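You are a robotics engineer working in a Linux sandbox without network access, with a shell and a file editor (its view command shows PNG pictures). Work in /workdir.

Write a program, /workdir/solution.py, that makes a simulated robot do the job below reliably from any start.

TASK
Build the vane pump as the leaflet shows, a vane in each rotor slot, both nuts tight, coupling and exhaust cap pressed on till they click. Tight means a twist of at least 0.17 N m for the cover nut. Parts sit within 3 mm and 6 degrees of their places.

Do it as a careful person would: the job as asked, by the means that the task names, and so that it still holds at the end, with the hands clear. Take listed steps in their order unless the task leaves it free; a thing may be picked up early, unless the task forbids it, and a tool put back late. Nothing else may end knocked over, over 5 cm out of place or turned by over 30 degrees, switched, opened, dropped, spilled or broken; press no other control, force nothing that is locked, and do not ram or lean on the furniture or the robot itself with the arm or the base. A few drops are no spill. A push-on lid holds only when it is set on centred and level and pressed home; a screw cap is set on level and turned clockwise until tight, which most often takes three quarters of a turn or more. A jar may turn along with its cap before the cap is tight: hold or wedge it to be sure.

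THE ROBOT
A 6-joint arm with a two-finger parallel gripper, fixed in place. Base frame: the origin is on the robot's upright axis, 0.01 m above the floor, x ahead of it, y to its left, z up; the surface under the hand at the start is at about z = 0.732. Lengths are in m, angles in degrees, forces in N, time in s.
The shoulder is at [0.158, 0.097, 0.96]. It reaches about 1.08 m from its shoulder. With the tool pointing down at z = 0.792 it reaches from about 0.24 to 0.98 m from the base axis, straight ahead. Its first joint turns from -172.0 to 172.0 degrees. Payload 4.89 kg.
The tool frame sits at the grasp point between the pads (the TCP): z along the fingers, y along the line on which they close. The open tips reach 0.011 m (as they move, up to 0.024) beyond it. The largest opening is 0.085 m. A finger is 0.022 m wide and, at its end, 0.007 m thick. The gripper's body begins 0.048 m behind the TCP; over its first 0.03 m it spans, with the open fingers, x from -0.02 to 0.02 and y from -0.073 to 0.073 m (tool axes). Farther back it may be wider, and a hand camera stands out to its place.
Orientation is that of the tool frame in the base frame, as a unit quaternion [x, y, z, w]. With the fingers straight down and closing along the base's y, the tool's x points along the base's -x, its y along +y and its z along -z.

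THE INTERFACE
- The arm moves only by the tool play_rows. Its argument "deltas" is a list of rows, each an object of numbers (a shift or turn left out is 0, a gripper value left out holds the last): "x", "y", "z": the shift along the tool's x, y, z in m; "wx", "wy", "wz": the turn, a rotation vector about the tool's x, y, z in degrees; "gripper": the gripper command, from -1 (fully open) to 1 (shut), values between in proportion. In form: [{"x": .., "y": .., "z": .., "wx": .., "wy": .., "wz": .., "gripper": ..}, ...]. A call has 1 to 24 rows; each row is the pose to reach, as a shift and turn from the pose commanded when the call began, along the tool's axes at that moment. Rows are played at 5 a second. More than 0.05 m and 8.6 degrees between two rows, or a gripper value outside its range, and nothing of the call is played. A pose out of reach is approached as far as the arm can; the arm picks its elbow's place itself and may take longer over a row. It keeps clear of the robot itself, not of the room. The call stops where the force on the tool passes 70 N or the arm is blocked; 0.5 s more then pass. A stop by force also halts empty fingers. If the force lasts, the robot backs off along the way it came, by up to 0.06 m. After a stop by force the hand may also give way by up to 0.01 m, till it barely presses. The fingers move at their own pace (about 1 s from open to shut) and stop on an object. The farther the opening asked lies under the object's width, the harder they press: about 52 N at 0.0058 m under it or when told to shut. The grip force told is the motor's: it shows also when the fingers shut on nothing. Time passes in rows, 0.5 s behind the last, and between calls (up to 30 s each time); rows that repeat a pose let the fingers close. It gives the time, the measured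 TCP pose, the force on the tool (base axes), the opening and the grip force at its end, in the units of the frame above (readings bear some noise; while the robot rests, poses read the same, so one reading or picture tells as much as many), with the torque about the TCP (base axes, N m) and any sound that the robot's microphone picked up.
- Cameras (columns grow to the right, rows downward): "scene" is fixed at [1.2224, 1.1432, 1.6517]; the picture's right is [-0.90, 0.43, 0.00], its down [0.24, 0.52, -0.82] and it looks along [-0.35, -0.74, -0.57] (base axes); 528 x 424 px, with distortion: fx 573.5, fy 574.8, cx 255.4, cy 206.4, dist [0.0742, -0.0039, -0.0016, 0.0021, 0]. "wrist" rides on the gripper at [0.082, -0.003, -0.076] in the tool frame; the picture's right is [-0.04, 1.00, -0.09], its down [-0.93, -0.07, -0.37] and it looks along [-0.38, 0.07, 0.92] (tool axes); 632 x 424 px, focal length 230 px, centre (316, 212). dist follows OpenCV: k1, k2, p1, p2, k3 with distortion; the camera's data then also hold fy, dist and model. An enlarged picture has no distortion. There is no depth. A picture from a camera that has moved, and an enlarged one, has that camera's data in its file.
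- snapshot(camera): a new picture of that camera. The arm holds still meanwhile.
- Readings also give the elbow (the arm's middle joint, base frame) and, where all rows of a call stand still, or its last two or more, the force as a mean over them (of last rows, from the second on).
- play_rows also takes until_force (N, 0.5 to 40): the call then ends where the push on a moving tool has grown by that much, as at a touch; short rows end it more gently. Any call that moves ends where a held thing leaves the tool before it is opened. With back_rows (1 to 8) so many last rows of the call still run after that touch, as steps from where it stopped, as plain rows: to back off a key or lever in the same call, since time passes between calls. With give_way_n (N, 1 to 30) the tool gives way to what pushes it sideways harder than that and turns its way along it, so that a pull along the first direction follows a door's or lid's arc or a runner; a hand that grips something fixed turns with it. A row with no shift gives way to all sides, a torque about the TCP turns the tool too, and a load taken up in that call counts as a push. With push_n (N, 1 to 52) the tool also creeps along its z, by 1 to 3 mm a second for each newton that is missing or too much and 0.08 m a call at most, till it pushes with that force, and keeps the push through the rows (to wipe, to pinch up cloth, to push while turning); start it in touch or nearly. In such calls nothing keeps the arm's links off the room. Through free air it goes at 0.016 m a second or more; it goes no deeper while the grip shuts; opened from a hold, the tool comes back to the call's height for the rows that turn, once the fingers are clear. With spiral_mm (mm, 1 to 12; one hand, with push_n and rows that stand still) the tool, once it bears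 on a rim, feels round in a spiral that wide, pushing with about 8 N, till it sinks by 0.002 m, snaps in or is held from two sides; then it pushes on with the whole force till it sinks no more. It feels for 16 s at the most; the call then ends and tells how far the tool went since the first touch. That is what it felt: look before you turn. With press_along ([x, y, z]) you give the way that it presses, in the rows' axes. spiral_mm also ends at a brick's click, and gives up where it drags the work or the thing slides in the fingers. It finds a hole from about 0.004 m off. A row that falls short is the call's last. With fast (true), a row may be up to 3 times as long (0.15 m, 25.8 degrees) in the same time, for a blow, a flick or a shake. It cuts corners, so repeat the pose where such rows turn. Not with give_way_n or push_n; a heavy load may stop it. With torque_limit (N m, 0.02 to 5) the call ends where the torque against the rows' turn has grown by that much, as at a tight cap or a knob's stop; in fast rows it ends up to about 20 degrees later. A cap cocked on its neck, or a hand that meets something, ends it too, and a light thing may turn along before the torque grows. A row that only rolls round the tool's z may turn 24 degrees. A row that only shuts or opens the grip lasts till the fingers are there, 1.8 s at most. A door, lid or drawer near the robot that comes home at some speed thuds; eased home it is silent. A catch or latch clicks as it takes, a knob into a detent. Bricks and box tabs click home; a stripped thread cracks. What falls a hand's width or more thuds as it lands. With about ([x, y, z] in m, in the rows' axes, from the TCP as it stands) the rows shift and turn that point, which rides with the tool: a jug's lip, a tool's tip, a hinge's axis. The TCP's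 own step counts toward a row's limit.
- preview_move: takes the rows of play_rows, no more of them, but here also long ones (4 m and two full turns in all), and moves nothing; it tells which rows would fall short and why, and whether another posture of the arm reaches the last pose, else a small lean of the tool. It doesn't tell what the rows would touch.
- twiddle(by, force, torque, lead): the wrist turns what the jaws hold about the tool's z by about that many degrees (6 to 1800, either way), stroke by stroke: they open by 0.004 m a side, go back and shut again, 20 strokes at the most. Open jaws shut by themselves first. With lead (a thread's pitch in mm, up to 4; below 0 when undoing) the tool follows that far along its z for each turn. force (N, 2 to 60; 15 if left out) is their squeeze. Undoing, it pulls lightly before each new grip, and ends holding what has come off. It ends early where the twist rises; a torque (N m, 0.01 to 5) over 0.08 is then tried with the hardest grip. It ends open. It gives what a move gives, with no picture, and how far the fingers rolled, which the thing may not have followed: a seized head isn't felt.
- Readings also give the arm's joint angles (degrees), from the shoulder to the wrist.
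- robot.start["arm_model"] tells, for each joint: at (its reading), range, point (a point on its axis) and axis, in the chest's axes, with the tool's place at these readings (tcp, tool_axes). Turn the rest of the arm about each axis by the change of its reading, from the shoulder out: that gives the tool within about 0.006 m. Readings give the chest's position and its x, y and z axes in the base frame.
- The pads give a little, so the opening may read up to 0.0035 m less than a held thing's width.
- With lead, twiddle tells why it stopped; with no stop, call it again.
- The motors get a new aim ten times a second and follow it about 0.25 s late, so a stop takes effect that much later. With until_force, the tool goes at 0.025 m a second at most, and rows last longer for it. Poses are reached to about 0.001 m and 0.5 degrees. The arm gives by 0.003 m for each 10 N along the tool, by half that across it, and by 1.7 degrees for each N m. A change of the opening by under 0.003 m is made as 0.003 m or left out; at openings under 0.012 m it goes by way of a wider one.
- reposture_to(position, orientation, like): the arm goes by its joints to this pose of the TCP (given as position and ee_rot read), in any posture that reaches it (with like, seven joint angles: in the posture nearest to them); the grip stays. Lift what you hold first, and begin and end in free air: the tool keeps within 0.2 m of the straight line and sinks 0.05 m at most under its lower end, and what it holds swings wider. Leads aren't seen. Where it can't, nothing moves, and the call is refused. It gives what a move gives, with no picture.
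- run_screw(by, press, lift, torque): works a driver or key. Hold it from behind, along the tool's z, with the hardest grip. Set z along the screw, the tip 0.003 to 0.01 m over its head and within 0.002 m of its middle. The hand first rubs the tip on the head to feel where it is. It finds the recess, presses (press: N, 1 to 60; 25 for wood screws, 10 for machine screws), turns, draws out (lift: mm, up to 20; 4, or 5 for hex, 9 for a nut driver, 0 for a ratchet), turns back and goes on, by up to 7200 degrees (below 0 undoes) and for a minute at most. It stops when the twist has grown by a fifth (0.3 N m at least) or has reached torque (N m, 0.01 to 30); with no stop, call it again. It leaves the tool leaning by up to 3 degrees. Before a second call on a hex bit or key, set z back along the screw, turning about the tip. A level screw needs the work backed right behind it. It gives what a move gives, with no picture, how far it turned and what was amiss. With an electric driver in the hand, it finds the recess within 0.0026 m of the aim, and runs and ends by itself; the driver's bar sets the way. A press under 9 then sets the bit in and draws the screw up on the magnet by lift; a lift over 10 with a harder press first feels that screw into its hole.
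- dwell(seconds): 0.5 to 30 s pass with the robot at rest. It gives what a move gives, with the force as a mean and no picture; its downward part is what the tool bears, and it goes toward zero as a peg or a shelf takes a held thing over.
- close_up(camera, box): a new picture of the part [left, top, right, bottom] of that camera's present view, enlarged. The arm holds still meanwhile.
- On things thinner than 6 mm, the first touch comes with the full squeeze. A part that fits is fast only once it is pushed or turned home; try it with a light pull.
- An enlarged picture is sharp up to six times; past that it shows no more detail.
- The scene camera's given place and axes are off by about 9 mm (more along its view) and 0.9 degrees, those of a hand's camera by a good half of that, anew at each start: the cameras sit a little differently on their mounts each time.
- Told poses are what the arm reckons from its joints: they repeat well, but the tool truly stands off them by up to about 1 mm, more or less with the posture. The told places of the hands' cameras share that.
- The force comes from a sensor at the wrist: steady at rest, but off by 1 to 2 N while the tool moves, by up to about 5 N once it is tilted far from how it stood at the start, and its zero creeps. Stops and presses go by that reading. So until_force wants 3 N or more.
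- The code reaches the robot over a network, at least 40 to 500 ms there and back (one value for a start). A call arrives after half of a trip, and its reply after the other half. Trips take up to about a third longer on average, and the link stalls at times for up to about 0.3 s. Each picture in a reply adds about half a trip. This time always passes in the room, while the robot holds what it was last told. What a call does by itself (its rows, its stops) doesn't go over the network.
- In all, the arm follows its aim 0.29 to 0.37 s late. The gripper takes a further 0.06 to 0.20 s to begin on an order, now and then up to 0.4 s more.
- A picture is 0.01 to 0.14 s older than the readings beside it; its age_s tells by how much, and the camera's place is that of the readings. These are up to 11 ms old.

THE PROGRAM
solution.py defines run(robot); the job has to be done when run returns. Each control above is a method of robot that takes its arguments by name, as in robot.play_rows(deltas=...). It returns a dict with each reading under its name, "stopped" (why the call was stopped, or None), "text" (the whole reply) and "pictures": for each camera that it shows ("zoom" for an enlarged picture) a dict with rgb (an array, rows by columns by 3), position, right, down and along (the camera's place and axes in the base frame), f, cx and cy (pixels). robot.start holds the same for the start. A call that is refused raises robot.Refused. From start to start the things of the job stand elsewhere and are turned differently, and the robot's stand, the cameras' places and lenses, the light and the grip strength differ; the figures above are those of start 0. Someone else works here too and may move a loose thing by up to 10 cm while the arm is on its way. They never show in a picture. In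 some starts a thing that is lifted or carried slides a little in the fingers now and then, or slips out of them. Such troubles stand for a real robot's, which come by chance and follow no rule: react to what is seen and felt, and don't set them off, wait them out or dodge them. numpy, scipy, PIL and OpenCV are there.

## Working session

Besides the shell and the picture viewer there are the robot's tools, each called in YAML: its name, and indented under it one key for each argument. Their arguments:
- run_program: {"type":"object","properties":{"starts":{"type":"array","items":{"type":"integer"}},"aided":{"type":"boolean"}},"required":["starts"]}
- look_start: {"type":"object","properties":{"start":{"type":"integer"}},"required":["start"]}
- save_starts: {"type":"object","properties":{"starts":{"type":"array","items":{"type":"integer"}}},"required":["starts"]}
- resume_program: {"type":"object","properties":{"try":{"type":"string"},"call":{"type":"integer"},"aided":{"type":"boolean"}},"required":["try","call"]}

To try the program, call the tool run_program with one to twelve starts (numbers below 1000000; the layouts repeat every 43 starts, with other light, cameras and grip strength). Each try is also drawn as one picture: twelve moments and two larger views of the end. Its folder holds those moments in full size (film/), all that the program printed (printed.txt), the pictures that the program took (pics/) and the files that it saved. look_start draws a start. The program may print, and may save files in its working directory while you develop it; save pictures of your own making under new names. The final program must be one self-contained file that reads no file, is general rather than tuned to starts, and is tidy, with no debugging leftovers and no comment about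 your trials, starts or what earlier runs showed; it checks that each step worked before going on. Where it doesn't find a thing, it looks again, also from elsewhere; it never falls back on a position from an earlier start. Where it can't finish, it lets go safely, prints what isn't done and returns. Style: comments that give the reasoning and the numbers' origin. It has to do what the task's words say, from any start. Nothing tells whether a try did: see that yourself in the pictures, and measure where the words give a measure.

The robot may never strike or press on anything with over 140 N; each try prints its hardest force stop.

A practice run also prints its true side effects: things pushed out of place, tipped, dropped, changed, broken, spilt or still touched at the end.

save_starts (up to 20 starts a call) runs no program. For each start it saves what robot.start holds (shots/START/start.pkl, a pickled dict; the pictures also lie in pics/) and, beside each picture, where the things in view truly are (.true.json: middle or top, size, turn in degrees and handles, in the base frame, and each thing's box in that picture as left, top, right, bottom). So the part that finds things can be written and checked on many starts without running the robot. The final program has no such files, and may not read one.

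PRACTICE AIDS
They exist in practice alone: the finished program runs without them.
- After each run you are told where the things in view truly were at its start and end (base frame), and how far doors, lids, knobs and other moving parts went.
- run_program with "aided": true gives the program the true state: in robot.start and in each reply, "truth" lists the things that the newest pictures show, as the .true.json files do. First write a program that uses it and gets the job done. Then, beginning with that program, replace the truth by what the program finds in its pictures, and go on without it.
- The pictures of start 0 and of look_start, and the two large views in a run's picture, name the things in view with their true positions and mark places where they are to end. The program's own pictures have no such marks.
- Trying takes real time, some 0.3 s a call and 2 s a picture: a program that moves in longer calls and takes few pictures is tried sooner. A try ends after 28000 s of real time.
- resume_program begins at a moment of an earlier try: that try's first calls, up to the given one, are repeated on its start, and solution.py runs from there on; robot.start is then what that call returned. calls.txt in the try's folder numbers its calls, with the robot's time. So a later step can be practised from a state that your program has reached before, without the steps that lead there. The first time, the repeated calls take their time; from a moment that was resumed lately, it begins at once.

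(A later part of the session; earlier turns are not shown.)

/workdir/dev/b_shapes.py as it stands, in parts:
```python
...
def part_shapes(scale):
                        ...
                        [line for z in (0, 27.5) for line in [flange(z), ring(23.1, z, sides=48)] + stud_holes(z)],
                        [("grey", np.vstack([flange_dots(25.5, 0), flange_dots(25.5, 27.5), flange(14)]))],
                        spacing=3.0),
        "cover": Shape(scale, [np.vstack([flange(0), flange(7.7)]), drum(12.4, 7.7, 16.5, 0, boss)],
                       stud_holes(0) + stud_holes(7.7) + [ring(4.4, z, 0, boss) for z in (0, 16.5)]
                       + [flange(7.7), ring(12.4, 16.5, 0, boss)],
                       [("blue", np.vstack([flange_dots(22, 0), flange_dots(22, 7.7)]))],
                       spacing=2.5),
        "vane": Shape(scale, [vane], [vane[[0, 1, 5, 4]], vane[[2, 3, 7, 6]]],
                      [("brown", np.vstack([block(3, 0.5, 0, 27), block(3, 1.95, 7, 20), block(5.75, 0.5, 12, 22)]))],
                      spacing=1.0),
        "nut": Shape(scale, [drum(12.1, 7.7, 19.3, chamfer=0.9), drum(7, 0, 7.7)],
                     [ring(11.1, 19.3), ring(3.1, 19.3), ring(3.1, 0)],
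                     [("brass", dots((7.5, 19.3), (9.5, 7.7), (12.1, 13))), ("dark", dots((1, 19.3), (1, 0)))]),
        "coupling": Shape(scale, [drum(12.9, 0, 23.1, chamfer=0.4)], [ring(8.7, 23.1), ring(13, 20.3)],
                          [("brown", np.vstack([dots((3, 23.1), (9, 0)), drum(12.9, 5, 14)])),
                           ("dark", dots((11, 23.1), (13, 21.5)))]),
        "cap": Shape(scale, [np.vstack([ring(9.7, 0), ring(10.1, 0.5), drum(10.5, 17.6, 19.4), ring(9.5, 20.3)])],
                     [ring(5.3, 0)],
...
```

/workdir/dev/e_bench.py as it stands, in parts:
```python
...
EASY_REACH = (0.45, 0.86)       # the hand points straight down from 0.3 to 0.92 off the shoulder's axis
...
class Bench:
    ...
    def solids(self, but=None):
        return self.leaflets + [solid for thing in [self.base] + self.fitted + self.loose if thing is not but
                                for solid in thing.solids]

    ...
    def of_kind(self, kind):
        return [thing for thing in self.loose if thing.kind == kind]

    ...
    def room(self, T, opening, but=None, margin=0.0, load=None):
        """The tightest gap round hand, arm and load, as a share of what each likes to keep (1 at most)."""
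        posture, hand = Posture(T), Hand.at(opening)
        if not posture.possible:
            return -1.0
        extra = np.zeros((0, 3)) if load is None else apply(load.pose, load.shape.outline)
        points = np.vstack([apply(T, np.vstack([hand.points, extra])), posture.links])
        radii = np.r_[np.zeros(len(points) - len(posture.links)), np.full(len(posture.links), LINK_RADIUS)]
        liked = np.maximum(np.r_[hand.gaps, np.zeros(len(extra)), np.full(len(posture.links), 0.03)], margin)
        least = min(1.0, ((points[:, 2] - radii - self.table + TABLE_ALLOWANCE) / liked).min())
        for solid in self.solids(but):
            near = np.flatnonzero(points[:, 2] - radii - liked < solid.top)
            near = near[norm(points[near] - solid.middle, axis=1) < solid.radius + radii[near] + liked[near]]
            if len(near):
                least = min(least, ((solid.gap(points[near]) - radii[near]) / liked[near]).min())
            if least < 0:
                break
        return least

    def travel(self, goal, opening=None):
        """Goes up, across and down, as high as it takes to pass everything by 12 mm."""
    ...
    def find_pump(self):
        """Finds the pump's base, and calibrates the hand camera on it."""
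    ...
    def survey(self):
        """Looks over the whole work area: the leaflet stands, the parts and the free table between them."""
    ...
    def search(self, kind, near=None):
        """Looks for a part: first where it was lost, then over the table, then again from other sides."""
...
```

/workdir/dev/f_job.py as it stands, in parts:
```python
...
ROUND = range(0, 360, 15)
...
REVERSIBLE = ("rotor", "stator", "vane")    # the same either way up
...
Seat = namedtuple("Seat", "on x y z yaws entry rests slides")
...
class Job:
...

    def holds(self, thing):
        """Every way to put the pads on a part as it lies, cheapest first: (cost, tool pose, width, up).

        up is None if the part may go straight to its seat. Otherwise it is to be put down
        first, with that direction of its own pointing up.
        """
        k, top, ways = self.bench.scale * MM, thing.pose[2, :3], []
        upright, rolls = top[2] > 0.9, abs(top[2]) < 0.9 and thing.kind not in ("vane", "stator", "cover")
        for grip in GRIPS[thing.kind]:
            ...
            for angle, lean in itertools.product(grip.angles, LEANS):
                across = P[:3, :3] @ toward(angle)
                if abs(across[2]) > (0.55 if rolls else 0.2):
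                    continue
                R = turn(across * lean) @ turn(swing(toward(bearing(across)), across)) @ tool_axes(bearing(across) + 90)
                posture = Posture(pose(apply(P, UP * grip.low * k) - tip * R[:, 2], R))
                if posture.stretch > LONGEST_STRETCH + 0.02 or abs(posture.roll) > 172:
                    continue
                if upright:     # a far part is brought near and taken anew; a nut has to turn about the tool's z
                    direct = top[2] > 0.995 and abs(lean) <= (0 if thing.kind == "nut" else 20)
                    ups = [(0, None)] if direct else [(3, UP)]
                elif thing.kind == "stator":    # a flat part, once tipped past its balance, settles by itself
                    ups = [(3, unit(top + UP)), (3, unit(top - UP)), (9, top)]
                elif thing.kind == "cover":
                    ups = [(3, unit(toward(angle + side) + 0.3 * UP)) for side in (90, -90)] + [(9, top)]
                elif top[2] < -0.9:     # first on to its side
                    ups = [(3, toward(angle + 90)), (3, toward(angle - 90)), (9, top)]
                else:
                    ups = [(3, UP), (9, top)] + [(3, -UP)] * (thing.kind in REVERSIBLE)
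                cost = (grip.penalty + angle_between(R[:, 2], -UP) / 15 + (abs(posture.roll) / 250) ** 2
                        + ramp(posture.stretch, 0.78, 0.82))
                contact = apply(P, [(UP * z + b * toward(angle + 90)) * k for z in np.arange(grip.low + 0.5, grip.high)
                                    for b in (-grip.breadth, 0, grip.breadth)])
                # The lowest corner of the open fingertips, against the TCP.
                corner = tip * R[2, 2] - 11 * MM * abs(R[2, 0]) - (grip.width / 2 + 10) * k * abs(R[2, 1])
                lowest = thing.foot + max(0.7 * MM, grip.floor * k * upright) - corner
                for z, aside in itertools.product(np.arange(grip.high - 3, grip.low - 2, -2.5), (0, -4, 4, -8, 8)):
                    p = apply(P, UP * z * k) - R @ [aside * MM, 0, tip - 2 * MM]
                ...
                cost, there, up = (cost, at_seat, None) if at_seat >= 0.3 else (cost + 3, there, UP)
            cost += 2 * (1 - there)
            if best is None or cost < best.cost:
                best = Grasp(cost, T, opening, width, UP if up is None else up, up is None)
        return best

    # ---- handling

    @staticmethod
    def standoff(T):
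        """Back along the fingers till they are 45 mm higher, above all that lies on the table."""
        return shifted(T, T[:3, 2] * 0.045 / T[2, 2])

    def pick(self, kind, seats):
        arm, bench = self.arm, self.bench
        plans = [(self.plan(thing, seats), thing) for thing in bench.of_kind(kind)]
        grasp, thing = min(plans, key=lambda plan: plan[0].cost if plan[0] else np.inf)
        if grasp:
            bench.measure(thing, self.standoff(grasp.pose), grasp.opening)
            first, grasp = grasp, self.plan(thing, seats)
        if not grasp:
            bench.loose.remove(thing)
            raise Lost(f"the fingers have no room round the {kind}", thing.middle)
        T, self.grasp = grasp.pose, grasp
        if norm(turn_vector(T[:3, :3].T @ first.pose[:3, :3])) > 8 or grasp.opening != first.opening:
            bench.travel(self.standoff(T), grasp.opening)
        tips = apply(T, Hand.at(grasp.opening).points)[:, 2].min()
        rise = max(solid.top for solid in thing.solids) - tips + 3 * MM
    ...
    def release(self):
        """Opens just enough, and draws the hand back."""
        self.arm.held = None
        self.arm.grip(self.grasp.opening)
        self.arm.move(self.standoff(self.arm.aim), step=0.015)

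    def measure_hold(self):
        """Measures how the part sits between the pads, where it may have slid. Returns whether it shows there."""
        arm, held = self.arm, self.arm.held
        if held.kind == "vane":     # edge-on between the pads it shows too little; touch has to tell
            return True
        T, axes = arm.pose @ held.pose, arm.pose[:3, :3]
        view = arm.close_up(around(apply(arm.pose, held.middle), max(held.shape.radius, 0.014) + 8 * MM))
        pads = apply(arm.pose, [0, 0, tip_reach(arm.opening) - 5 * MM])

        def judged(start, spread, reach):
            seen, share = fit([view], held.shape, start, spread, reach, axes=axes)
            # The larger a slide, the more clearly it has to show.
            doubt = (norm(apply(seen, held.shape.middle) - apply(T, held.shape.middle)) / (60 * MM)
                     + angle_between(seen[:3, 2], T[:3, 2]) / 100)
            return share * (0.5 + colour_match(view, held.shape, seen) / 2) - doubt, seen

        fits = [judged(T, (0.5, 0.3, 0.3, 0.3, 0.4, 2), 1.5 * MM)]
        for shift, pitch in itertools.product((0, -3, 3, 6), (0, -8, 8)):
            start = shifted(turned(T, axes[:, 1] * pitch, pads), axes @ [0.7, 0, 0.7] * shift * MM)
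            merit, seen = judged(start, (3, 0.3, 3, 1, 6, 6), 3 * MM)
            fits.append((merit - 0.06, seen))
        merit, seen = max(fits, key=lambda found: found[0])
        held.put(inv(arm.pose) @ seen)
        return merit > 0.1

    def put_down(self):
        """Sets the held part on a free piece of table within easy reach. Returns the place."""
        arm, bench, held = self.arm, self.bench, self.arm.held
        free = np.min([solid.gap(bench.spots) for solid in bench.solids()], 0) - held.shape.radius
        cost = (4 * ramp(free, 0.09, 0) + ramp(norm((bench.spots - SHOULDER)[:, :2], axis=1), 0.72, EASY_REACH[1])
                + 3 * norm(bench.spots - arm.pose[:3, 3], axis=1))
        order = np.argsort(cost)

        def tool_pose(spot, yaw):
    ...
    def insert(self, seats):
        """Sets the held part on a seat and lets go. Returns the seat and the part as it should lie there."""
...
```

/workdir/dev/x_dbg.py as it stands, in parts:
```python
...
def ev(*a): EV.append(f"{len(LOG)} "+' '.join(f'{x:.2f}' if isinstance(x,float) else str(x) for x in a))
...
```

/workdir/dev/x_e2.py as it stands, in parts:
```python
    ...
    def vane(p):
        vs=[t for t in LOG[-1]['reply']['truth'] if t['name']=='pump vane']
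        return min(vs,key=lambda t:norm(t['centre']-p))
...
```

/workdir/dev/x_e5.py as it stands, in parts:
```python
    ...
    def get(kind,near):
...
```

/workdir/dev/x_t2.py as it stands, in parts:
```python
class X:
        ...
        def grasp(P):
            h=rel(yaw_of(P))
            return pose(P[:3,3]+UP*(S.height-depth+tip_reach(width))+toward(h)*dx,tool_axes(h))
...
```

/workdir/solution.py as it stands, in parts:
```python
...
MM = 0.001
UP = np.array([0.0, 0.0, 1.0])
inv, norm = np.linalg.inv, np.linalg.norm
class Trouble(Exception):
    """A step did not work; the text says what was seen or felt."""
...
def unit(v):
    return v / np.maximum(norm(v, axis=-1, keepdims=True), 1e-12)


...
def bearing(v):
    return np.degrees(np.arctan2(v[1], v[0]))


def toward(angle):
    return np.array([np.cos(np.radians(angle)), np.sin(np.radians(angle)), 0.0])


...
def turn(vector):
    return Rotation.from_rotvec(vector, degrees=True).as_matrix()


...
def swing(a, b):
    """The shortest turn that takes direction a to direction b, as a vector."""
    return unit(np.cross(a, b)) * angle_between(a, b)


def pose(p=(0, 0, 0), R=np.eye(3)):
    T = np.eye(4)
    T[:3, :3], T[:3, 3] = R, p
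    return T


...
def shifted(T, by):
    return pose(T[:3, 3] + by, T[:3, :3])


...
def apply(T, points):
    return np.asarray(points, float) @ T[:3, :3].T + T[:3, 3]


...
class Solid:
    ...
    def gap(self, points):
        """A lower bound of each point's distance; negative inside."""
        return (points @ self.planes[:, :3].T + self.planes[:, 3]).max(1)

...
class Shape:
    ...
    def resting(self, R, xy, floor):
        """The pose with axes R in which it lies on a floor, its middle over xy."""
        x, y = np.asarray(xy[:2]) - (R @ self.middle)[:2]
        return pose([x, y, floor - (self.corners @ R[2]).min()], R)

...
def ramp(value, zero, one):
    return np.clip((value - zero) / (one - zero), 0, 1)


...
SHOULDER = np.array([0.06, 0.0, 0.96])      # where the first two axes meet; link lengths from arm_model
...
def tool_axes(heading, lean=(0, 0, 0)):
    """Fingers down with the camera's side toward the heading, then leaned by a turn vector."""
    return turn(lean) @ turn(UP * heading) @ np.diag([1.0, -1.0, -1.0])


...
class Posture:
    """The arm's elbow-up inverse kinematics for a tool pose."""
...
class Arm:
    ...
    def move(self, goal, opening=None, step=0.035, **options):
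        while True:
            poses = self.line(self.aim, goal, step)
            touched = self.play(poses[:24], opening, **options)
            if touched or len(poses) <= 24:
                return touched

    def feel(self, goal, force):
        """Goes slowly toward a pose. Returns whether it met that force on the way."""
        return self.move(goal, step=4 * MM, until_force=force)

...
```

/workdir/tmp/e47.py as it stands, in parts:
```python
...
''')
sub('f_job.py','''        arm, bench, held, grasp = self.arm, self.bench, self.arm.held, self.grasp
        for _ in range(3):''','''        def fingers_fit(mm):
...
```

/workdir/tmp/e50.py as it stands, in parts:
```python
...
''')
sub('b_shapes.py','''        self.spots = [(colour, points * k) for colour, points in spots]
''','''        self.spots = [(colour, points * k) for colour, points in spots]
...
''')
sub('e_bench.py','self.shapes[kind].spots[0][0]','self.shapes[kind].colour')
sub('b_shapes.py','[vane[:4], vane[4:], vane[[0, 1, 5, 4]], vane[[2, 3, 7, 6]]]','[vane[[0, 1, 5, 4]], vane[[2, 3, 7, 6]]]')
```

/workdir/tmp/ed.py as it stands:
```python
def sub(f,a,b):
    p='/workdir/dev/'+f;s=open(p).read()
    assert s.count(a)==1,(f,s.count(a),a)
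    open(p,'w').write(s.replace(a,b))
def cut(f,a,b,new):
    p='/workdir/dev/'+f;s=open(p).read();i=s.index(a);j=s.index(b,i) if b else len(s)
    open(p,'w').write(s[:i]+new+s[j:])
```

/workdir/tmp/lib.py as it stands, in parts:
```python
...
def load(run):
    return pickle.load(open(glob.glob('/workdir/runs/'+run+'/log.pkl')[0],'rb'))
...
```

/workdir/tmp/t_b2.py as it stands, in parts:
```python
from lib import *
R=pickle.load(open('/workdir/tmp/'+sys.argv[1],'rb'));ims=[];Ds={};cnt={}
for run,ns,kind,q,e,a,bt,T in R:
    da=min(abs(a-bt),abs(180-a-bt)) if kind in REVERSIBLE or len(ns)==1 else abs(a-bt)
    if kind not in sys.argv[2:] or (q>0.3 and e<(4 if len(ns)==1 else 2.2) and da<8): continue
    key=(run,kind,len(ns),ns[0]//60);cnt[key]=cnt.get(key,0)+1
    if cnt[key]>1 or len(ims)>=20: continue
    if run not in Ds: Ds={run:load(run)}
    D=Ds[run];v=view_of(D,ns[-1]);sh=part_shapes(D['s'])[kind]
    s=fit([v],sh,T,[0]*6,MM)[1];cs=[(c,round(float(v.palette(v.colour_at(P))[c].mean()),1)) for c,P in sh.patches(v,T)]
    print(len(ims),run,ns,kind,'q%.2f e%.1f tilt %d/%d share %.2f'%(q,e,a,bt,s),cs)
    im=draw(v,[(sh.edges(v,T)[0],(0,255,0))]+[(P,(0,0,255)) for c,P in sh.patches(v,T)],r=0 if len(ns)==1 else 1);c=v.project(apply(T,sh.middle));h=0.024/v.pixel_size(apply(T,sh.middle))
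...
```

```bash
cd /workdir && python - <<'E'
import pickle
R=pickle.load(open('/workdir/tmp/b1.pkl','rb'))
pickle.dump([r for r in R if r[6]<10 or r[2]=='stator'],open('/workdir/tmp/b1u.pkl','wb'))
E
python tmp/t_b2.py b1u.pkl vane stator
```

```text
0 037_start22 [126, 128] vane q1.00 e2.2 tilt 0/0 share 0.93 [('brown', 1.0)]
1 037_start26 [125, 127] vane q1.00 e3.5 tilt 0/0 share 0.95 [('brown', 1.0)]
2 037_start31 [38] vane q0.46 e10.1 tilt 0/0 share 0.69 [('brown', 1.0)]
3 037_start31 [176, 178] vane q1.00 e3.7 tilt 0/0 share 0.96 [('brown', 1.0)]
4 037_start9 [47] vane q0.97 e10.2 tilt 0/0 share 0.93 [('brown', 1.0)]
5 041_start97 [1085, 1087] stator q1.00 e3.8 tilt 89/90 share 0.83 [('grey', 0.9)]
```

View /workdir/tmp/m.png

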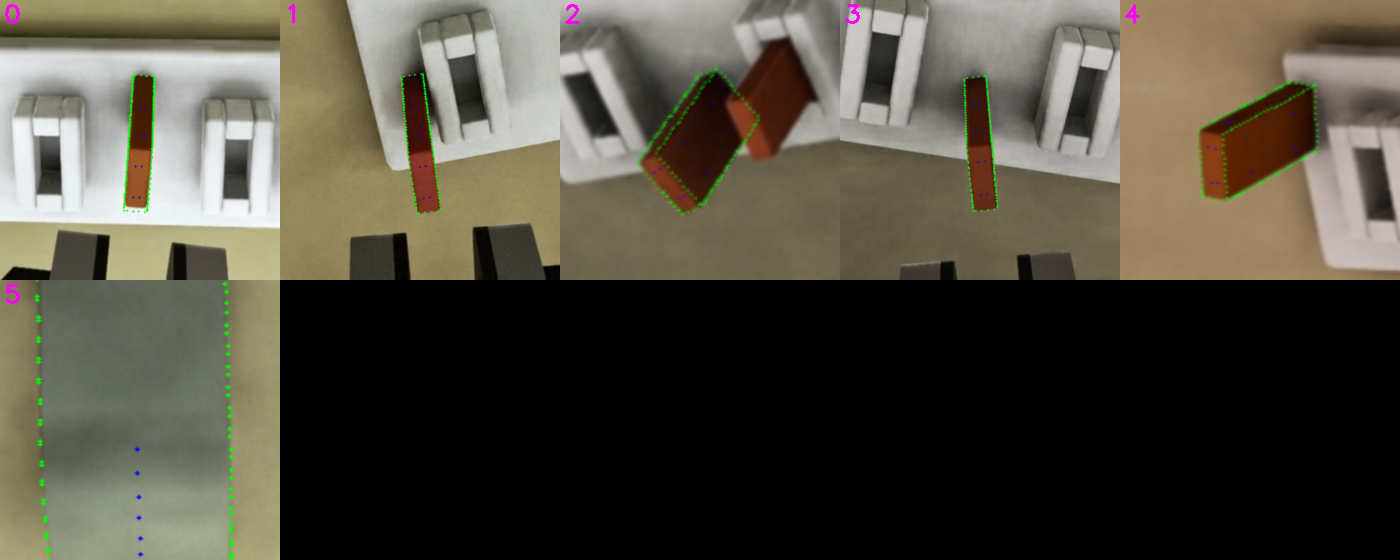

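```bash
cd /workdir && cat > tmp/e51.py <<'E'
from ed import *
sub('b_shapes.py','[vane[[0, 1, 5, 4]], vane[[2, 3, 7, 6]]]','[vane[:4], vane[4:], vane[[0, 3, 7, 4]], vane[[1, 2, 6, 5]]]')
sub('b_shapes.py','                      spacing=1.0),','                      spacing=1.0, silhouette=False),')
E
cd tmp && python e51.py && cd .. && export OMP_NUM_THREADS=1 OPENBLAS_NUM_THREADS=1; python tmp/t_b1.py b1.pkl vane; python - <<'E'
import pickle,numpy as np
for f in('b1_old','b1'):
    R=pickle.load(open(f'/workdir/tmp/{f}.pkl','rb'));print(np.percentile([r[4] for r in R if r[6]<10 and r[2]=='vane' and len(r[1])==2],[50,90,100]))
E
```

```text
(False, 'vane', 1) 99 found 1.00 pos 0.94 tilt 0.97 q 0.71 all 0.94
(False, 'vane', 2) 40 found 1.00 pos 1.00 tilt 1.00 q 1.00 all 1.00
(True, 'vane', 1) 146 found 1.00 pos 0.95 tilt 0.94 q 0.62 all 0.92
(True, 'vane', 2) 126 found 1.00 pos 0.98 tilt 0.98 q 1.00 all 0.98
[0.97799083 1.58538981 2.06215173]
[0.98183193 1.56607365 2.02061877]
```

```bash
cd /workdir; cat tmp/ksim.py
```

```text
# kinematic dry run of the whole job on logged layouts, with randomly moved parts:  ksim.py N runs...
from lib import *
import t_25,traceback,lib,io,contextlib
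from t_25 import why
NAMES={'slotted rotor':'rotor','iron stator':'stator','pump cover':'cover','pump vane':'vane','inlet strainer':'strainer','cover nut':'nut','drive coupling':'coupling','exhaust cap':'cap','vane holder':'holder'}
import os
def layout(run):
    f='tmp/lay_'+run.split('start')[1]+'.pkl'
    if not os.path.exists(f):
        D=load(run);end=int([l for l in open('runs/'+run+'/events.txt') if 'survey' in l][0].split()[0])
        TR=[dict(t,kind=NAMES[t['name']]) for t in {(t['name'],tuple(np.round(t['centre'],2))):t for x in D['log'][:end] for t in x['reply'].get('truth') or []}.values() if t['name'] in NAMES]
        U=[]
        for t in TR:
            if not any(u['kind']==t['kind'] and norm(np.subtract(u['centre'],t['centre']))<0.004 for u in U): U.append(t)
        D=dict(D,TR=U,log=[dict(reply={k:v for k,v in l['reply'].items() if k in('position','ee_rot','grip_width')}) for l in D['log'][:end]]);pickle.dump(D,open(f,'wb'))
    return pickle.load(open(f,'rb'))
def dry(D,rng=None,verbose=False):
    j=fake_job(D);b=j.bench;a=j.arm;b.fitted=[];notes=[]
    hold=[t for t in b.loose if t.kind=='holder']
    b.loose=hold+[Thing(t['kind'],b.shapes[t['kind']],b.shapes[t['kind']].resting(turn(UP*(t['yaw']+90*(t['kind']=='vane'))),t['centre'],b.table+(t['kind']=='vane')*HOLDER_FLOOR*MM*b.scale)) for t in D['TR'] if t['kind']!='holder']
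    if rng is not None:
        for t in b.loose:
            if t.kind in('holder','vane') or rng.random()<0.5: continue
            for _ in range(30):
                T=turned(shifted(t.pose,toward(rng.uniform(0,360))*rng.uniform(0.03,0.1)),UP*rng.uniform(-30,30),t.middle);n=Thing(t.kind,t.shape,T);q=apply(inv(b.base.pose),n.middle)
                if min(s.gap(apply(T,t.shape.corners)).min() for s in b.solids(t))>0.02 and q[1]>-0.21 and 0.33<norm((n.middle-SHOULDER)[:2])<1.07: t.put(T);break
    g=apply(b.base.pose,[(x,y,3*MM) for x in np.arange(-.16,.4,.02) for y in np.arange(-.14,.08,.02)]);d=norm((g-SHOULDER)[:,:2],axis=1);b.spots=g[(d>EASY_REACH[0])&(d<EASY_REACH[1])]
    t_25.b=b
    def where(): return '/'.join(f.name for f in traceback.extract_stack()[-5:-2])
    def move(T,opening=None,step=0.035,check=True,**k):
        for X in a.line(a.aim,T,0.015)[:-1]:
            if not Posture(X).possible and Posture(X).stretch>0.812 or Posture(X).too_near or abs(Posture(X).roll)>174: notes.append(f'UNREACH({where()} st{Posture(X).stretch:.3f} roll{Posture(X).roll:.0f})');break
            if check and b.room(X,a.opening,but=a.__dict__.get('but'))<0: notes.append(f'HIT({where()} {why(X,a.opening,a.__dict__.get("but"))})');break
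        a.aim=a.pose=T
        if opening is not None: a.opening=opening
        return False
    a.move=move;a.settle=lambda T:move(T);a.feel=lambda T,f:move(T,check=False)
    def grip(w): a.opening=w or j.grasp.width
    a.grip=grip;a.close_up=lambda P:None
    lib.triangulate=lambda v,s,st,*x:(1.0,st[0]);lib.fit=lambda v,s,T,*x,**k:(T,1.0)
    j.measure_hold=lambda:None;j.seen_on=lambda k,T:Thing(k,b.shapes[k],T) if norm((T-last[0])[:2,3])<MM else None
    last=[0];ins=j.insert
    def insert(seats): r=ins(seats);last[0]=r[1].pose;return r
    j.insert=insert
    j.lower=lambda T,lo,en:move(j.above(T,max(lo,en-1.5,1)),check=False) or True;j.catch_thread=lambda T:move(j.above(T,5.5)) or True
    def tight(seat,nut):
        T=j.straight_over(nut,nut.pose[2,3]+8*MM,(0.0242,0.032),-50);a.but=nut;b.travel(shifted(T,UP*.03),0.032);move(shifted(T,-UP*5.5*MM));move(j.standoff(T));return press(seat,nut)
    def press(seat,t):
        a.but=t;T=j.touch_top(seat,t);move(j.above(T,50));t.put(j.home(seat,0));return True
    j.tighten=tight;j.press=press;pd=j.put_down;pk=j.pick
    def put_down():
        h=a.held;rel=j.release
        def release(): T=a.pose@h.pose;b.loose.append(Thing(h.kind,h.shape,shifted(T,UP*4*MM)));a.but=b.loose[-1];a.aim=a.pose=shifted(a.pose,UP*4*MM);rel()
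        j.release=release;r=pd();j.release=rel;notes.append(f'pd:{h.kind}');return r
    j.put_down=put_down;b.scan=lambda *x:None;b.search=lambda k,near=None:near is not None and b.look_down(np.r_[near[:2],b.table],0.15,0.34)
    b.find_pump=b.survey=lambda:None;start={t.kind:t for t in b.loose};out=io.StringIO()
    try:
        with contextlib.redirect_stdout(out):
            for s in j.steps():
                if notes and notes[-1][:3].isupper(): notes.append('@'+s)
            j.stand_clear()
    except Trouble as e:
        notes.append('FAIL '+str(e))
        for k,t in start.items():
            if k in str(e): notes.append(f'r {norm((t.middle-SHOULDER)[:2]):.3f} {apply(inv(b.base.pose),t.middle)[:2]} relyaw {wrap(yaw_of(t.pose)-bearing(t.middle-SHOULDER),180):.0f}')
    return notes+out.getvalue().split('\n')[:1],j
if __name__=='__main__':
    for run in sys.argv[2:]:
        D=layout(run)
        for i in range(int(sys.argv[1])):
            n,_=dry(D,np.random.default_rng(i) if i else None)
            if i==0 or any(x and not x.startswith('pd') for x in n): print(run,i,*n,flush=True)
```

```bash
cd /workdir && cat > tmp/e52.py <<'E'
from ed import *
cut('f_job.py','''                if upright:     # a far part''','''                cost = (grip.penalty''','''                if upright:     # a far part is brought near and taken anew; a nut has to turn about the tool's z
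                    direct = top[2] > 0.995 and abs(lean) <= (0 if thing.kind == "nut" else 20)
                    ups = [(0, None)] if direct else [(3, UP)]
                else:           # as a last resort it is only moved, to where there is more room
                    ups = [(3, up) for up in self.rightings(thing.kind, top, angle)] + [(15, top)]
''')
sub('f_job.py','''    def holds(self, thing):''','''    @staticmethod
    def rightings(kind, top, angle):
        """Which of a fallen part's own directions may be turned up next. Now it is top; the pads close at angle."""
        if kind == "stator":    # a flat part, once tipped past its balance, settles by itself
            return [unit(top + UP), unit(top - UP)]
        if kind == "cover":
            return [unit(toward(angle + side) + 0.3 * UP) for side in (90, -90)]
        if top[2] < -0.9:       # the hand can't turn it right over, so it goes on to its side first
            return [toward(angle + side) for side in (90, -90)]
        return [UP, -UP] if kind in REVERSIBLE else [UP]

    def holds(self, thing):''')
cut('f_job.py','''    def put_down(self):''','''    def insert(''','''    def can_be_righted(self, T):
        """Whether a part that is left on its side at T has room for the hand to lean over its top end."""
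        if abs(T[2, 2]) > 0.1:
            return True
        heading = bearing(T[:3, 2])
        R = tool_axes(heading, 35 * toward(heading + 90))
        tool = pose(apply(T, self.arm.held.shape.middle) + 0.01 * UP - 0.02 * R[:, 2], R)
        return all(self.bench.room(T, self.grasp.opening) >= 1 for T in (tool, self.standoff(tool)))

    def put_down(self):
        """Sets the held part on a free piece of table within easy reach. Returns the place."""
        def tool_pose(yaw):
            axes = axes_now @ held.pose[:3, :3]
            R = turn(UP * yaw) @ turn(swing(axes @ self.grasp.up, UP)) @ axes
            return held.shape.resting(R, spot, bench.table) @ inv(held.pose)

        def suits(yaw):
            T = shifted(tool_pose(yaw), UP * 3 * MM)
            return (Posture(T).stretch > 0.3 and Posture(shifted(T, UP * 0.1)).possible
                    and bench.room(T, self.grasp.opening, load=held) >= 1 and self.can_be_righted(T @ held.pose))

        arm, bench, held = self.arm, self.bench, self.arm.held
        free = np.min([solid.gap(bench.spots) for solid in bench.solids()], 0) - held.shape.radius
        cost = (4 * ramp(free, 0.09, -0.02) + ramp(norm((bench.spots - SHOULDER)[:, :2], axis=1), 0.72, EASY_REACH[1])
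                + 3 * norm(bench.spots - arm.pose[:3, 3], axis=1))
        axes_now, refused = arm.pose[:3, :3], []
        for spot in (bench.spots[k] for k in np.argsort(cost) if free[k] > -0.4 * held.shape.radius):
            yaw = next(filter(suits, sorted(range(-165, 181, 15), key=abs)), None)
            if yaw is None or any(norm(spot - other) < 0.05 for other in refused):
                continue
            bench.travel(shifted(tool_pose(yaw), UP * 0.043))
            self.measure_hold()
            T = tool_pose(yaw)
            arm.move(shifted(T, UP * 0.035))
            arm.feel(shifted(T, -UP * 4 * MM), 4)
            if arm.pose[2, 3] - T[2, 3] < 3 * MM:
                self.release()
                return spot
            refused.append(spot)    # it has met something that lies there unseen
            arm.move(shifted(T, UP * 0.045))
        raise Trouble(f"there is no free place to put the {held.kind} down")

''')
sub('e_bench.py','''        liked = np.maximum(np.r_[hand.gaps, np.zeros(len(extra)), np.full(len(posture.links), 0.03)], margin)
''','''        liked = np.maximum(np.r_[hand.gaps, np.full(len(extra), 4 * MM), np.full(len(posture.links), 0.03)], margin)
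''')
sub('f_job.py','''        if held.kind == "vane":     # edge-on between the pads it shows too little; touch has to tell
''','''        if arm.opening < 6 * MM:    # a vane edge-on between the pads shows too little; touch has to tell
''')
E
cd tmp && python e52.py && cd .. && cat > dev/x_e6.py <<'E'

# practice only: lying vane pick-up variants
def steps(self):
    global LEANS
    bench=self.bench;arm=self.arm
    bench.find_pump();bench.survey();base=bench.base
    g=np.random.default_rng(int(abs(bench.table)*1e7)%99991)
    seats=[Seat(base,0,0,130,ROUND,10,0,0)];ALL=LEANS
    for _ in range(3):
        try: self.pick('vane',seats);break
        except Lost as e: bench.search('vane',e.place)
    for t in bench.of_kind('vane'): bench.loose.remove(t);bench.fitted.append(t);t.quality=1.0
    p=self.put_down();_grip=arm.grip;V={}
    def grip(w):
        if w==0 and V:
            if V['touch']:
                arm.feel(shifted(arm.aim,-UP*3*MM),4);V['dz']=round((arm.pose-self.grasp.pose)[2,3]/MM,1);V['f']=arm.push
            if V['soft']: w=self.grasp.width-2.5*MM
        _grip(w)
    arm.grip=grip;combos=list(itertools.product((0,1),(0,1),(28,42)));k=g.integers(8);done=0
    for n in range(50):
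        try:
            if not bench.search('vane',p) and not bench.of_kind('vane'): break
            t=bench.of_kind('vane')[0];p=t.middle
            if V: ev('RESULT',dict(V,stands=int(t.pose[2,2]>0.9)));done+=1
            V.clear()
            if done>=16: break
            if t.pose[2,2]>0.9:
                LEANS=ALL;self.pick('vane',seats);self.grasp=self.grasp._replace(up=unit(np.array([0,g.choice([-.4,.4]),1])));p=self.put_down();continue
            k+=1;V.update(zip(('touch','soft','lean'),combos[k%8]));LEANS=(0,V['lean'],-V['lean']);V['stage']='plan'
            self.pick('vane',seats);V['stage']='picked';V['cost']=round(float(self.grasp.cost),1);V['w']=round(arm.opening/MM,1)
            p=self.put_down();V['stage']='down'
        except Lost as e: p=e.place;V and V.update(why=str(e)[4:24])
    raise Trouble('test over')
Job.steps=steps
E
cat dev/[a-f]_*.py dev/x_dbg.py dev/x_e6.py > solution.py; python -c "import solution"
```

```text
(no output)
```

run_program:
  starts: [88,97,104,109,115,123]
  aided: true

```text
start 88: the program ran to its end; ended at 970 s after 547 calls; force stops 0; side effects: none; picture: runs/042_start88/film.png
truly, at the start (base frame, m): slotted rotor middle [0.54, -0.064, 0.764], turned -12.0 degrees; iron stator middle [0.597, -0.108, 0.764], turned 22.0 degrees; pump cover middle [0.888, 0.284, 0.759], turned -167.0 degrees; pump vane middle [0.662, 0.206, 0.772], turned -164.0 degrees; pump vane middle [0.67, 0.228, 0.772], turned -175.0 degrees; pump vane middle [0.705, 0.206, 0.772], turned 170.0 degrees; pump vane middle [0.729, 0.209, 0.772], turned 177.0 degrees; inlet strainer middle [0.442, -0.016, 0.762], turned 114.0 degrees; cover nut middle [0.636, 0.123, 0.76], turned -146.0 degrees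; cover nut middle [0.582, 0.105, 0.76], turned -113.0 degrees; drive coupling middle [0.677, -0.009, 0.762], turned -36.0 degrees; exhaust cap middle [0.849, 0.132, 0.761], turned 172.0 degrees; vane holder middle [0.701, 0.217, 0.759], turned 1.0 degrees
truly, at the end (base frame, m): slotted rotor middle [0.54, -0.064, 0.764], turned -12.0 degrees; iron stator middle [0.597, -0.108, 0.764], turned 22.0 degrees; pump cover middle [0.888, 0.284, 0.759], turned -167.0 degrees; pump vane middle [0.662, 0.206, 0.772], turned -164.0 degrees; pump vane middle [0.67, 0.228, 0.772], turned -175.0 degrees; pump vane middle [0.757, 0.324, 0.764], turned -76.0 degrees; pump vane middle [0.729, 0.209, 0.772], turned 177.0 degrees; inlet strainer middle [0.442, -0.016, 0.762], turned 114.0 degrees; cover nut middle [0.636, 0.123, 0.76], turned -146.0 degrees; cover nut middle [0.582, 0.105, 0.76], turned -113.0 degrees; drive coupling middle [0.677, -0.009, 0.762], turned -36.0 degrees; exhaust cap middle [0.849, 0.132, 0.761], turned 172.0 degrees; vane holder middle [0.701, 0.217, 0.759], turned 1.0 degrees
Stopped: test over.
Not fitted: rotor, stator, vanes, cover, nut, nut, coupling, cap, strainer.
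real 700 cpu 67

start 97: the program ran to its end; ended at 1362 s after 667 calls; force stops 0; side effects: none; picture: runs/042_start97/film.png
truly, at the start (base frame, m): slotted rotor middle [0.566, -0.341, 0.764], turned -24.0 degrees; iron stator middle [0.688, -0.239, 0.764], turned 134.0 degrees; pump cover middle [0.713, 0.261, 0.758], turned -146.0 degrees; pump vane middle [0.874, 0.208, 0.771], turned 58.0 degrees; pump vane middle [0.851, 0.184, 0.771], turned -121.0 degrees; pump vane middle [0.824, 0.163, 0.771], turned -149.0 degrees; pump vane middle [0.795, 0.124, 0.771], turned 52.0 degrees; inlet strainer middle [0.715, 0.093, 0.761], turned 97.0 degrees; cover nut middle [0.567, -0.114, 0.76], turned -38.0 degrees; cover nut middle [0.603, -0.018, 0.76], turned 71.0 degrees; drive coupling middle [0.647, -0.433, 0.762], turned 93.0 degrees; exhaust cap middle [0.584, -0.222, 0.76], turned 26.0 degrees
truly, at the end (base frame, m): 
Stopped: test over.
Not fitted: rotor, stator, vanes, cover, nut, nut, coupling, cap, strainer.
real 966 cpu 81

start 104: the program ran to its end; ended at 1115 s after 680 calls; force stops 0; side effects: none; picture: runs/042_start104/film.png
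truly, at the start (base frame, m): slotted rotor middle [0.678, -0.202, 0.759], turned -82.0 degrees; iron stator middle [0.616, -0.128, 0.759], turned -166.0 degrees; pump cover middle [1.004, 0.261, 0.754], turned -56.0 degrees; pump vane middle [0.925, 0.168, 0.767], turned 159.0 degrees; pump vane middle [0.952, 0.155, 0.767], turned 158.0 degrees; pump vane middle [0.985, 0.127, 0.767], turned 154.0 degrees; pump vane middle [1.019, 0.119, 0.767], turned -28.0 degrees; inlet strainer middle [0.775, -0.126, 0.757], turned -46.0 degrees; cover nut middle [0.844, 0.251, 0.755], turned -119.0 degrees; cover nut middle [0.647, -0.248, 0.755], turned 158.0 degrees; drive coupling middle [0.642, -0.033, 0.757], turned 22.0 degrees; exhaust cap middle [0.803, 0.126, 0.756], turned 22.0 degrees
truly, at the end (base frame, m): slotted rotor middle [0.678, -0.202, 0.759], turned -82.0 degrees; iron stator middle [0.616, -0.128, 0.759], turned -166.0 degrees; pump cover middle [1.004, 0.261, 0.754], turned -56.0 degrees; pump vane middle [0.693, 0.071, 0.759], turned 53.0 degrees; pump vane middle [0.952, 0.155, 0.767], turned 158.0 degrees; pump vane middle [0.985, 0.127, 0.767], turned 154.0 degrees; pump vane middle [1.019, 0.119, 0.767], turned -28.0 degrees; inlet strainer middle [0.775, -0.126, 0.757], turned -46.0 degrees; cover nut middle [0.844, 0.251, 0.755], turned -119.0 degrees; cover nut middle [0.647, -0.248, 0.755], turned 158.0 degrees; drive coupling middle [0.642, -0.033, 0.757], turned 22.0 degrees; exhaust cap middle [0.803, 0.126, 0.756], turned 22.0 degrees; vane holder middle [0.96, 0.154, 0.754], turned -33.0 degrees
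Stopped: test over.
Not fitted: rotor, stator, vanes, cover, nut, nut, coupling, cap, strainer.
real 835 cpu 78

start 109: the program ran to its end; ended at 860 s after 523 calls; force stops 0; side effects: none; picture: runs/042_start109/film.png
truly, at the start (base frame, m): slotted rotor middle [0.789, -0.084, 0.765], turned -122.0 degrees; iron stator middle [1.049, 0.19, 0.766], turned 149.0 degrees; pump cover middle [0.992, 0.389, 0.76], turned -146.0 degrees; pump vane middle [0.787, 0.086, 0.773], turned 67.0 degrees; pump vane middle [0.765, 0.054, 0.773], turned 62.0 degrees; pump vane middle [0.747, 0.015, 0.773], turned 52.0 degrees; pump vane middle [0.74, -0.007, 0.773], turned 69.0 degrees; inlet strainer middle [1.024, 0.281, 0.763], turned 157.0 degrees; cover nut middle [0.611, -0.074, 0.762], turned 26.0 degrees; cover nut middle [0.651, 0.068, 0.762], turned -114.0 degrees; drive coupling middle [0.708, -0.117, 0.764], turned 130.0 degrees; exhaust cap middle [0.849, 0.014, 0.762], turned -5.0 degrees; vane holder middle [0.76, 0.055, 0.76], turned -114.0 degrees; leaflet middle [0.943, -0.221, 0.875], turned 48.0 degrees
truly, at the end (base frame, m): slotted rotor middle [0.789, -0.084, 0.765], turned -122.0 degrees; iron stator middle [1.049, 0.19, 0.766], turned 149.0 degrees; pump cover middle [0.992, 0.389, 0.76], turned -146.0 degrees; pump vane middle [0.787, 0.086, 0.773], turned 67.0 degrees; pump vane middle [0.765, 0.054, 0.773], turned 62.0 degrees; pump vane middle [0.512, -0.079, 0.765], turned 70.0 degrees; pump vane middle [0.74, -0.007, 0.773], turned 69.0 degrees; inlet strainer middle [1.024, 0.281, 0.763], turned 157.0 degrees; cover nut middle [0.611, -0.074, 0.762], turned 26.0 degrees; cover nut middle [0.651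, 0.068, 0.762], turned -114.0 degrees; drive coupling middle [0.708, -0.117, 0.764], turned 130.0 degrees; exhaust cap middle [0.849, 0.014, 0.762], turned -5.0 degrees; vane holder middle [0.76, 0.055, 0.76], turned -114.0 degrees
Stopped: test over.
Not fitted: rotor, stator, vanes, cover, nut, nut, coupling, cap, strainer.
real 650 cpu 64

start 115: the program ran to its end; ended at 758 s after 475 calls; force stops 0; side effects: none; picture: runs/042_start115/film.png
truly, at the start (base frame, m): slotted rotor middle [0.731, -0.204, 0.752], turned -97.0 degrees; iron stator middle [0.586, -0.293, 0.752], turned -160.0 degrees; pump cover middle [0.729, 0.124, 0.747], turned 90.0 degrees; pump vane middle [0.924, 0.132, 0.759], turned 132.0 degrees; pump vane middle [0.914, 0.149, 0.759], turned -51.0 degrees; pump vane middle [0.908, 0.177, 0.759], turned -45.0 degrees; pump vane middle [0.868, 0.186, 0.759], turned -59.0 degrees; inlet strainer middle [0.675, 0.025, 0.75], turned 54.0 degrees; cover nut middle [0.551, -0.058, 0.748], turned 0.0 degrees; cover nut middle [0.56, 0.007, 0.748], turned 117.0 degrees; drive coupling middle [0.651, 0.093, 0.75], turned -79.0 degrees; exhaust cap middle [0.613, -0.054, 0.749], turned 145.0 degrees; leaflet middle [0.751, -0.407, 0.869], turned 39.0 degrees
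truly, at the end (base frame, m): slotted rotor middle [0.731, -0.204, 0.752], turned -97.0 degrees; iron stator middle [0.586, -0.293, 0.752], turned -160.0 degrees; pump cover middle [0.729, 0.124, 0.747], turned 90.0 degrees; pump vane middle [0.924, 0.132, 0.759], turned 132.0 degrees; pump vane middle [0.914, 0.149, 0.759], turned -51.0 degrees; pump vane middle [0.908, 0.177, 0.759], turned -45.0 degrees; pump vane middle [0.608, -0.166, 0.741], turned 50.0 degrees; inlet strainer middle [0.675, 0.025, 0.75], turned 54.0 degrees; cover nut middle [0.551, -0.058, 0.748], turned 0.0 degrees; cover nut middle [0.56, 0.007, 0.748], turned 117.0 degrees; drive coupling middle [0.651, 0.093, 0.75], turned -79.0 degrees; exhaust cap middle [0.613, -0.054, 0.749], turned 145.0 degrees; vane holder middle [0.903, 0.162, 0.747], turned 129.0 degrees
Stopped: test over.
Not fitted: rotor, stator, vanes, cover, nut, nut, coupling, cap, strainer.
real 597 cpu 66

start 123: the program ran to its end; ended at 1136 s after 619 calls; force stops 0; side effects: none; picture: runs/042_start123/film.png
truly, at the start (base frame, m): slotted rotor middle [0.519, -0.187, 0.762], turned 46.0 degrees; iron stator middle [0.746, 0.088, 0.762], turned -26.0 degrees; pump cover middle [0.946, 0.234, 0.756], turned 17.0 degrees; pump vane middle [0.611, -0.223, 0.77], turned 33.0 degrees; pump vane middle [0.596, -0.233, 0.77], turned -144.0 degrees; pump vane middle [0.581, -0.254, 0.77], turned 32.0 degrees; pump vane middle [0.555, -0.279, 0.77], turned -140.0 degrees; inlet strainer middle [0.573, -0.131, 0.759], turned 62.0 degrees; cover nut middle [0.907, 0.021, 0.758], turned 67.0 degrees; cover nut middle [0.494, -0.309, 0.758], turned 66.0 degrees; drive coupling middle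 [0.727, -0.173, 0.76], turned -94.0 degrees; exhaust cap middle [0.843, 0.078, 0.758], turned -153.0 degrees
truly, at the end (base frame, m): slotted rotor middle [0.519, -0.187, 0.762], turned 46.0 degrees; iron stator middle [0.746, 0.088, 0.762], turned -26.0 degrees; pump cover middle [0.946, 0.234, 0.756], turned 17.0 degrees; pump vane middle [0.611, -0.223, 0.77], turned 33.0 degrees; pump vane middle [0.596, -0.233, 0.77], turned -144.0 degrees; pump vane middle [0.581, -0.254, 0.77], turned 32.0 degrees; pump vane middle [0.534, -0.403, 0.762], turned -131.0 degrees; inlet strainer middle [0.573, -0.131, 0.759], turned 62.0 degrees; cover nut middle [0.907, 0.021, 0.758], turned 67.0 degrees; cover nut middle [0.494, -0.309, 0.758], turned 66.0 degrees; drive coupling middle [0.727, -0.173, 0.76], turned -94.0 degrees; exhaust cap middle [0.843, 0.078, 0.758], turned -153.0 degrees
Stopped: test over.
Not fitted: rotor, stator, vanes, cover, nut, nut, coupling, cap, strainer.
real 829 cpu 79
```

```bash
cd /workdir && cat > tmp/t_e6.py <<'E'
import glob,sys,numpy as np
from collections import defaultdict
S=defaultdict(list)
for f in sorted(glob.glob(f'/workdir/runs/{sys.argv[1]}_*/events.txt')):
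    R=[dict(eval(l.split('RESULT')[1]),n=l.split()[0]) for l in open(f) if 'RESULT' in l]
    def code(r): return 'S' if r['stands'] else 'm' if r.get('cost',0)>15 else 't' if r['stage']=='down' else 'x' if 'close' in r.get('why','') or 'did not' in r.get('why','') else 'd' if 'slipped' in r.get('why','') else '?'
    print(f.split('/')[-2],''.join(map(code,R)),'dz',np.percentile([r['dz'] for r in R if 'dz' in r] or [0],[0,50,100]),'f',np.percentile([r['f'] for r in R if 'f' in r] or [0],[0,50,100]))
    for r in R: S[r['touch'],r['soft'],r['lean']].append(code(r))
for k in sorted(S): print(k,''.join(S[k]))
E
python tmp/t_e6.py 042; grep -h " hold " runs/042_*/events.txt | grep -v '\[0. 0. 0.\] \[' | sed 's/  */ /g' | awk 'NR%4==0' | cut -c1-100
```

```text
042_start104 SStSSSSSSSSStSSS dz [-1.  -0.9 -0.7] f [-1.4  -0.35  0.3 ]
042_start109 SxdSx?xSSSxSSxxS dz [-1.2 -0.9 -0.7] f [0.   0.65 1.1 ]
042_start115 SmmmmxmxmmSdSmSm dz [-0.8 -0.5 -0.3] f [-0.8   0.45  1.1 ]
042_start123 xSmSxSSSSSSSSSxS dz [-1.1 -0.8 -0.7] f [-0.3   0.45  1.1 ]
042_start88 SmSmmSSSmmmmxSmS dz [-1.5  -0.75 -0.5 ] f [0.6  1.05 3.7 ]
042_start97 SSSSSSmSSSSStSSS dz [-1.1  -0.95 -0.7 ] f [-0.4   0.15  0.8 ]
(0, 0, 28) SS?xxmSSmxSS
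(0, 0, 42) SSxxmSxSSSSS
(0, 1, 28) SSSSxmSSSmSS
(0, 1, 42) tSSSSmmSSSSS
(1, 0, 28) SSxSmmSSSmSt
(1, 0, 42) StdxmSxSmmSS
(1, 1, 28) SSSSmdSSSmmS
(1, 1, 42) SSxSmSSxmmSS
211 hold [ 0.1 -0.3 0.1] [-0. 0.2 -1. ] err[ 0.1 -0.2 1. ] yaw1 tilt1/1
370 hold [-0.9 -0.2 1.3] [-0.3 0.8 -0.3] err[-0.6 -0. -1.2] yaw1 tilt179/179
529 hold [ 0. -0.1 0. ] [-0. 0.2 -0.8] err[-0. -0. 0.4] yaw2 tilt1/179
670 hold [-0.8 0.2 0.8] [-0. 0.6 0.1] err[-0.5 -0.7 -1.2] yaw1 tilt179/180
173 hold [ 0.3 -0.1 0.1] [0. 0.1 0.4] err[0.3 0.4 3.9] yaw-1 tilt0/179
344 hold [-2.3 -0.1 3.4] [0.2 0. 0.6] err[ 0.2 1.4 -3.3] yaw-1 tilt0/0
111 hold [-1.4 0.1 1.7] [-0.1 0.4 0.9] err[ 0.4 0.7 -0.7] yaw-0 tilt179/1
215 hold [-0.2 0.1 0.2] [-0.4 1.8 1. ] err[ 0.1 0.5 -0.2] yaw89 tilt88/90
372 hold [-2.5 0.1 2. ] [-0.3 -0.1 -1.2] err[-1. 0.3 -3.4] yaw1 tilt179/1
127 hold [-1.6 -0.2 2.1] [-0.4 0.4 -0.3] err[ 0.8 0.9 -1.1] yaw1 tilt1/0
287 hold [-0.8 0.1 1.8] [ 0.2 0.2 -1.2] err[ 0.2 0.6 -1.5] yaw-1 tilt179/179
441 hold [-0.6 -0.2 1.6] [ 0.1 0.5 -1.5] err[ 0.6 0.5 -0.3] yaw-0 tilt179/1
610 hold [-0.7 -0. 1.1] [0.4 0.6 0.7] err[ 0.2 0.9 -0.6] yaw-2 tilt179/0
211 hold [ 0. -0.1 0. ] [ 0.2 2.8 -1.2] err[-0.3 -0.6 0.2] yaw89 tilt87/90
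334 hold [0.3 0.2 4.3] [ 0.2 6.6 -1.1] err[ 0.7 0.6 -1.5] yaw-0 tilt7/173
436 hold [-0.5 -0.2 -0. ] [-0. 2.2 -0.3] err[ 0. 0.4 -0.8] yaw89 tilt88/90
148 hold [-1.5 -0.4 2. ] [-0.1 0.1 0.8] err[ 0.4 -0.3 -1.4] yaw-0 tilt179/179
302 hold [ 0.4 -0.1 0.1] [-0. 0.1 -0.8] err[0.5 0. 0.1] yaw2 tilt179/0
436 hold [-0. -0.2 0.1] [-0. 0.1 -0.9] err[0.3 0. 0.7] yaw1 tilt1/1
580 hold [-0.2 -0.3 -0. ] [-0. 0.1 1.1] err[ 0.1 -0.2 1.2] yaw1 tilt179/0
```

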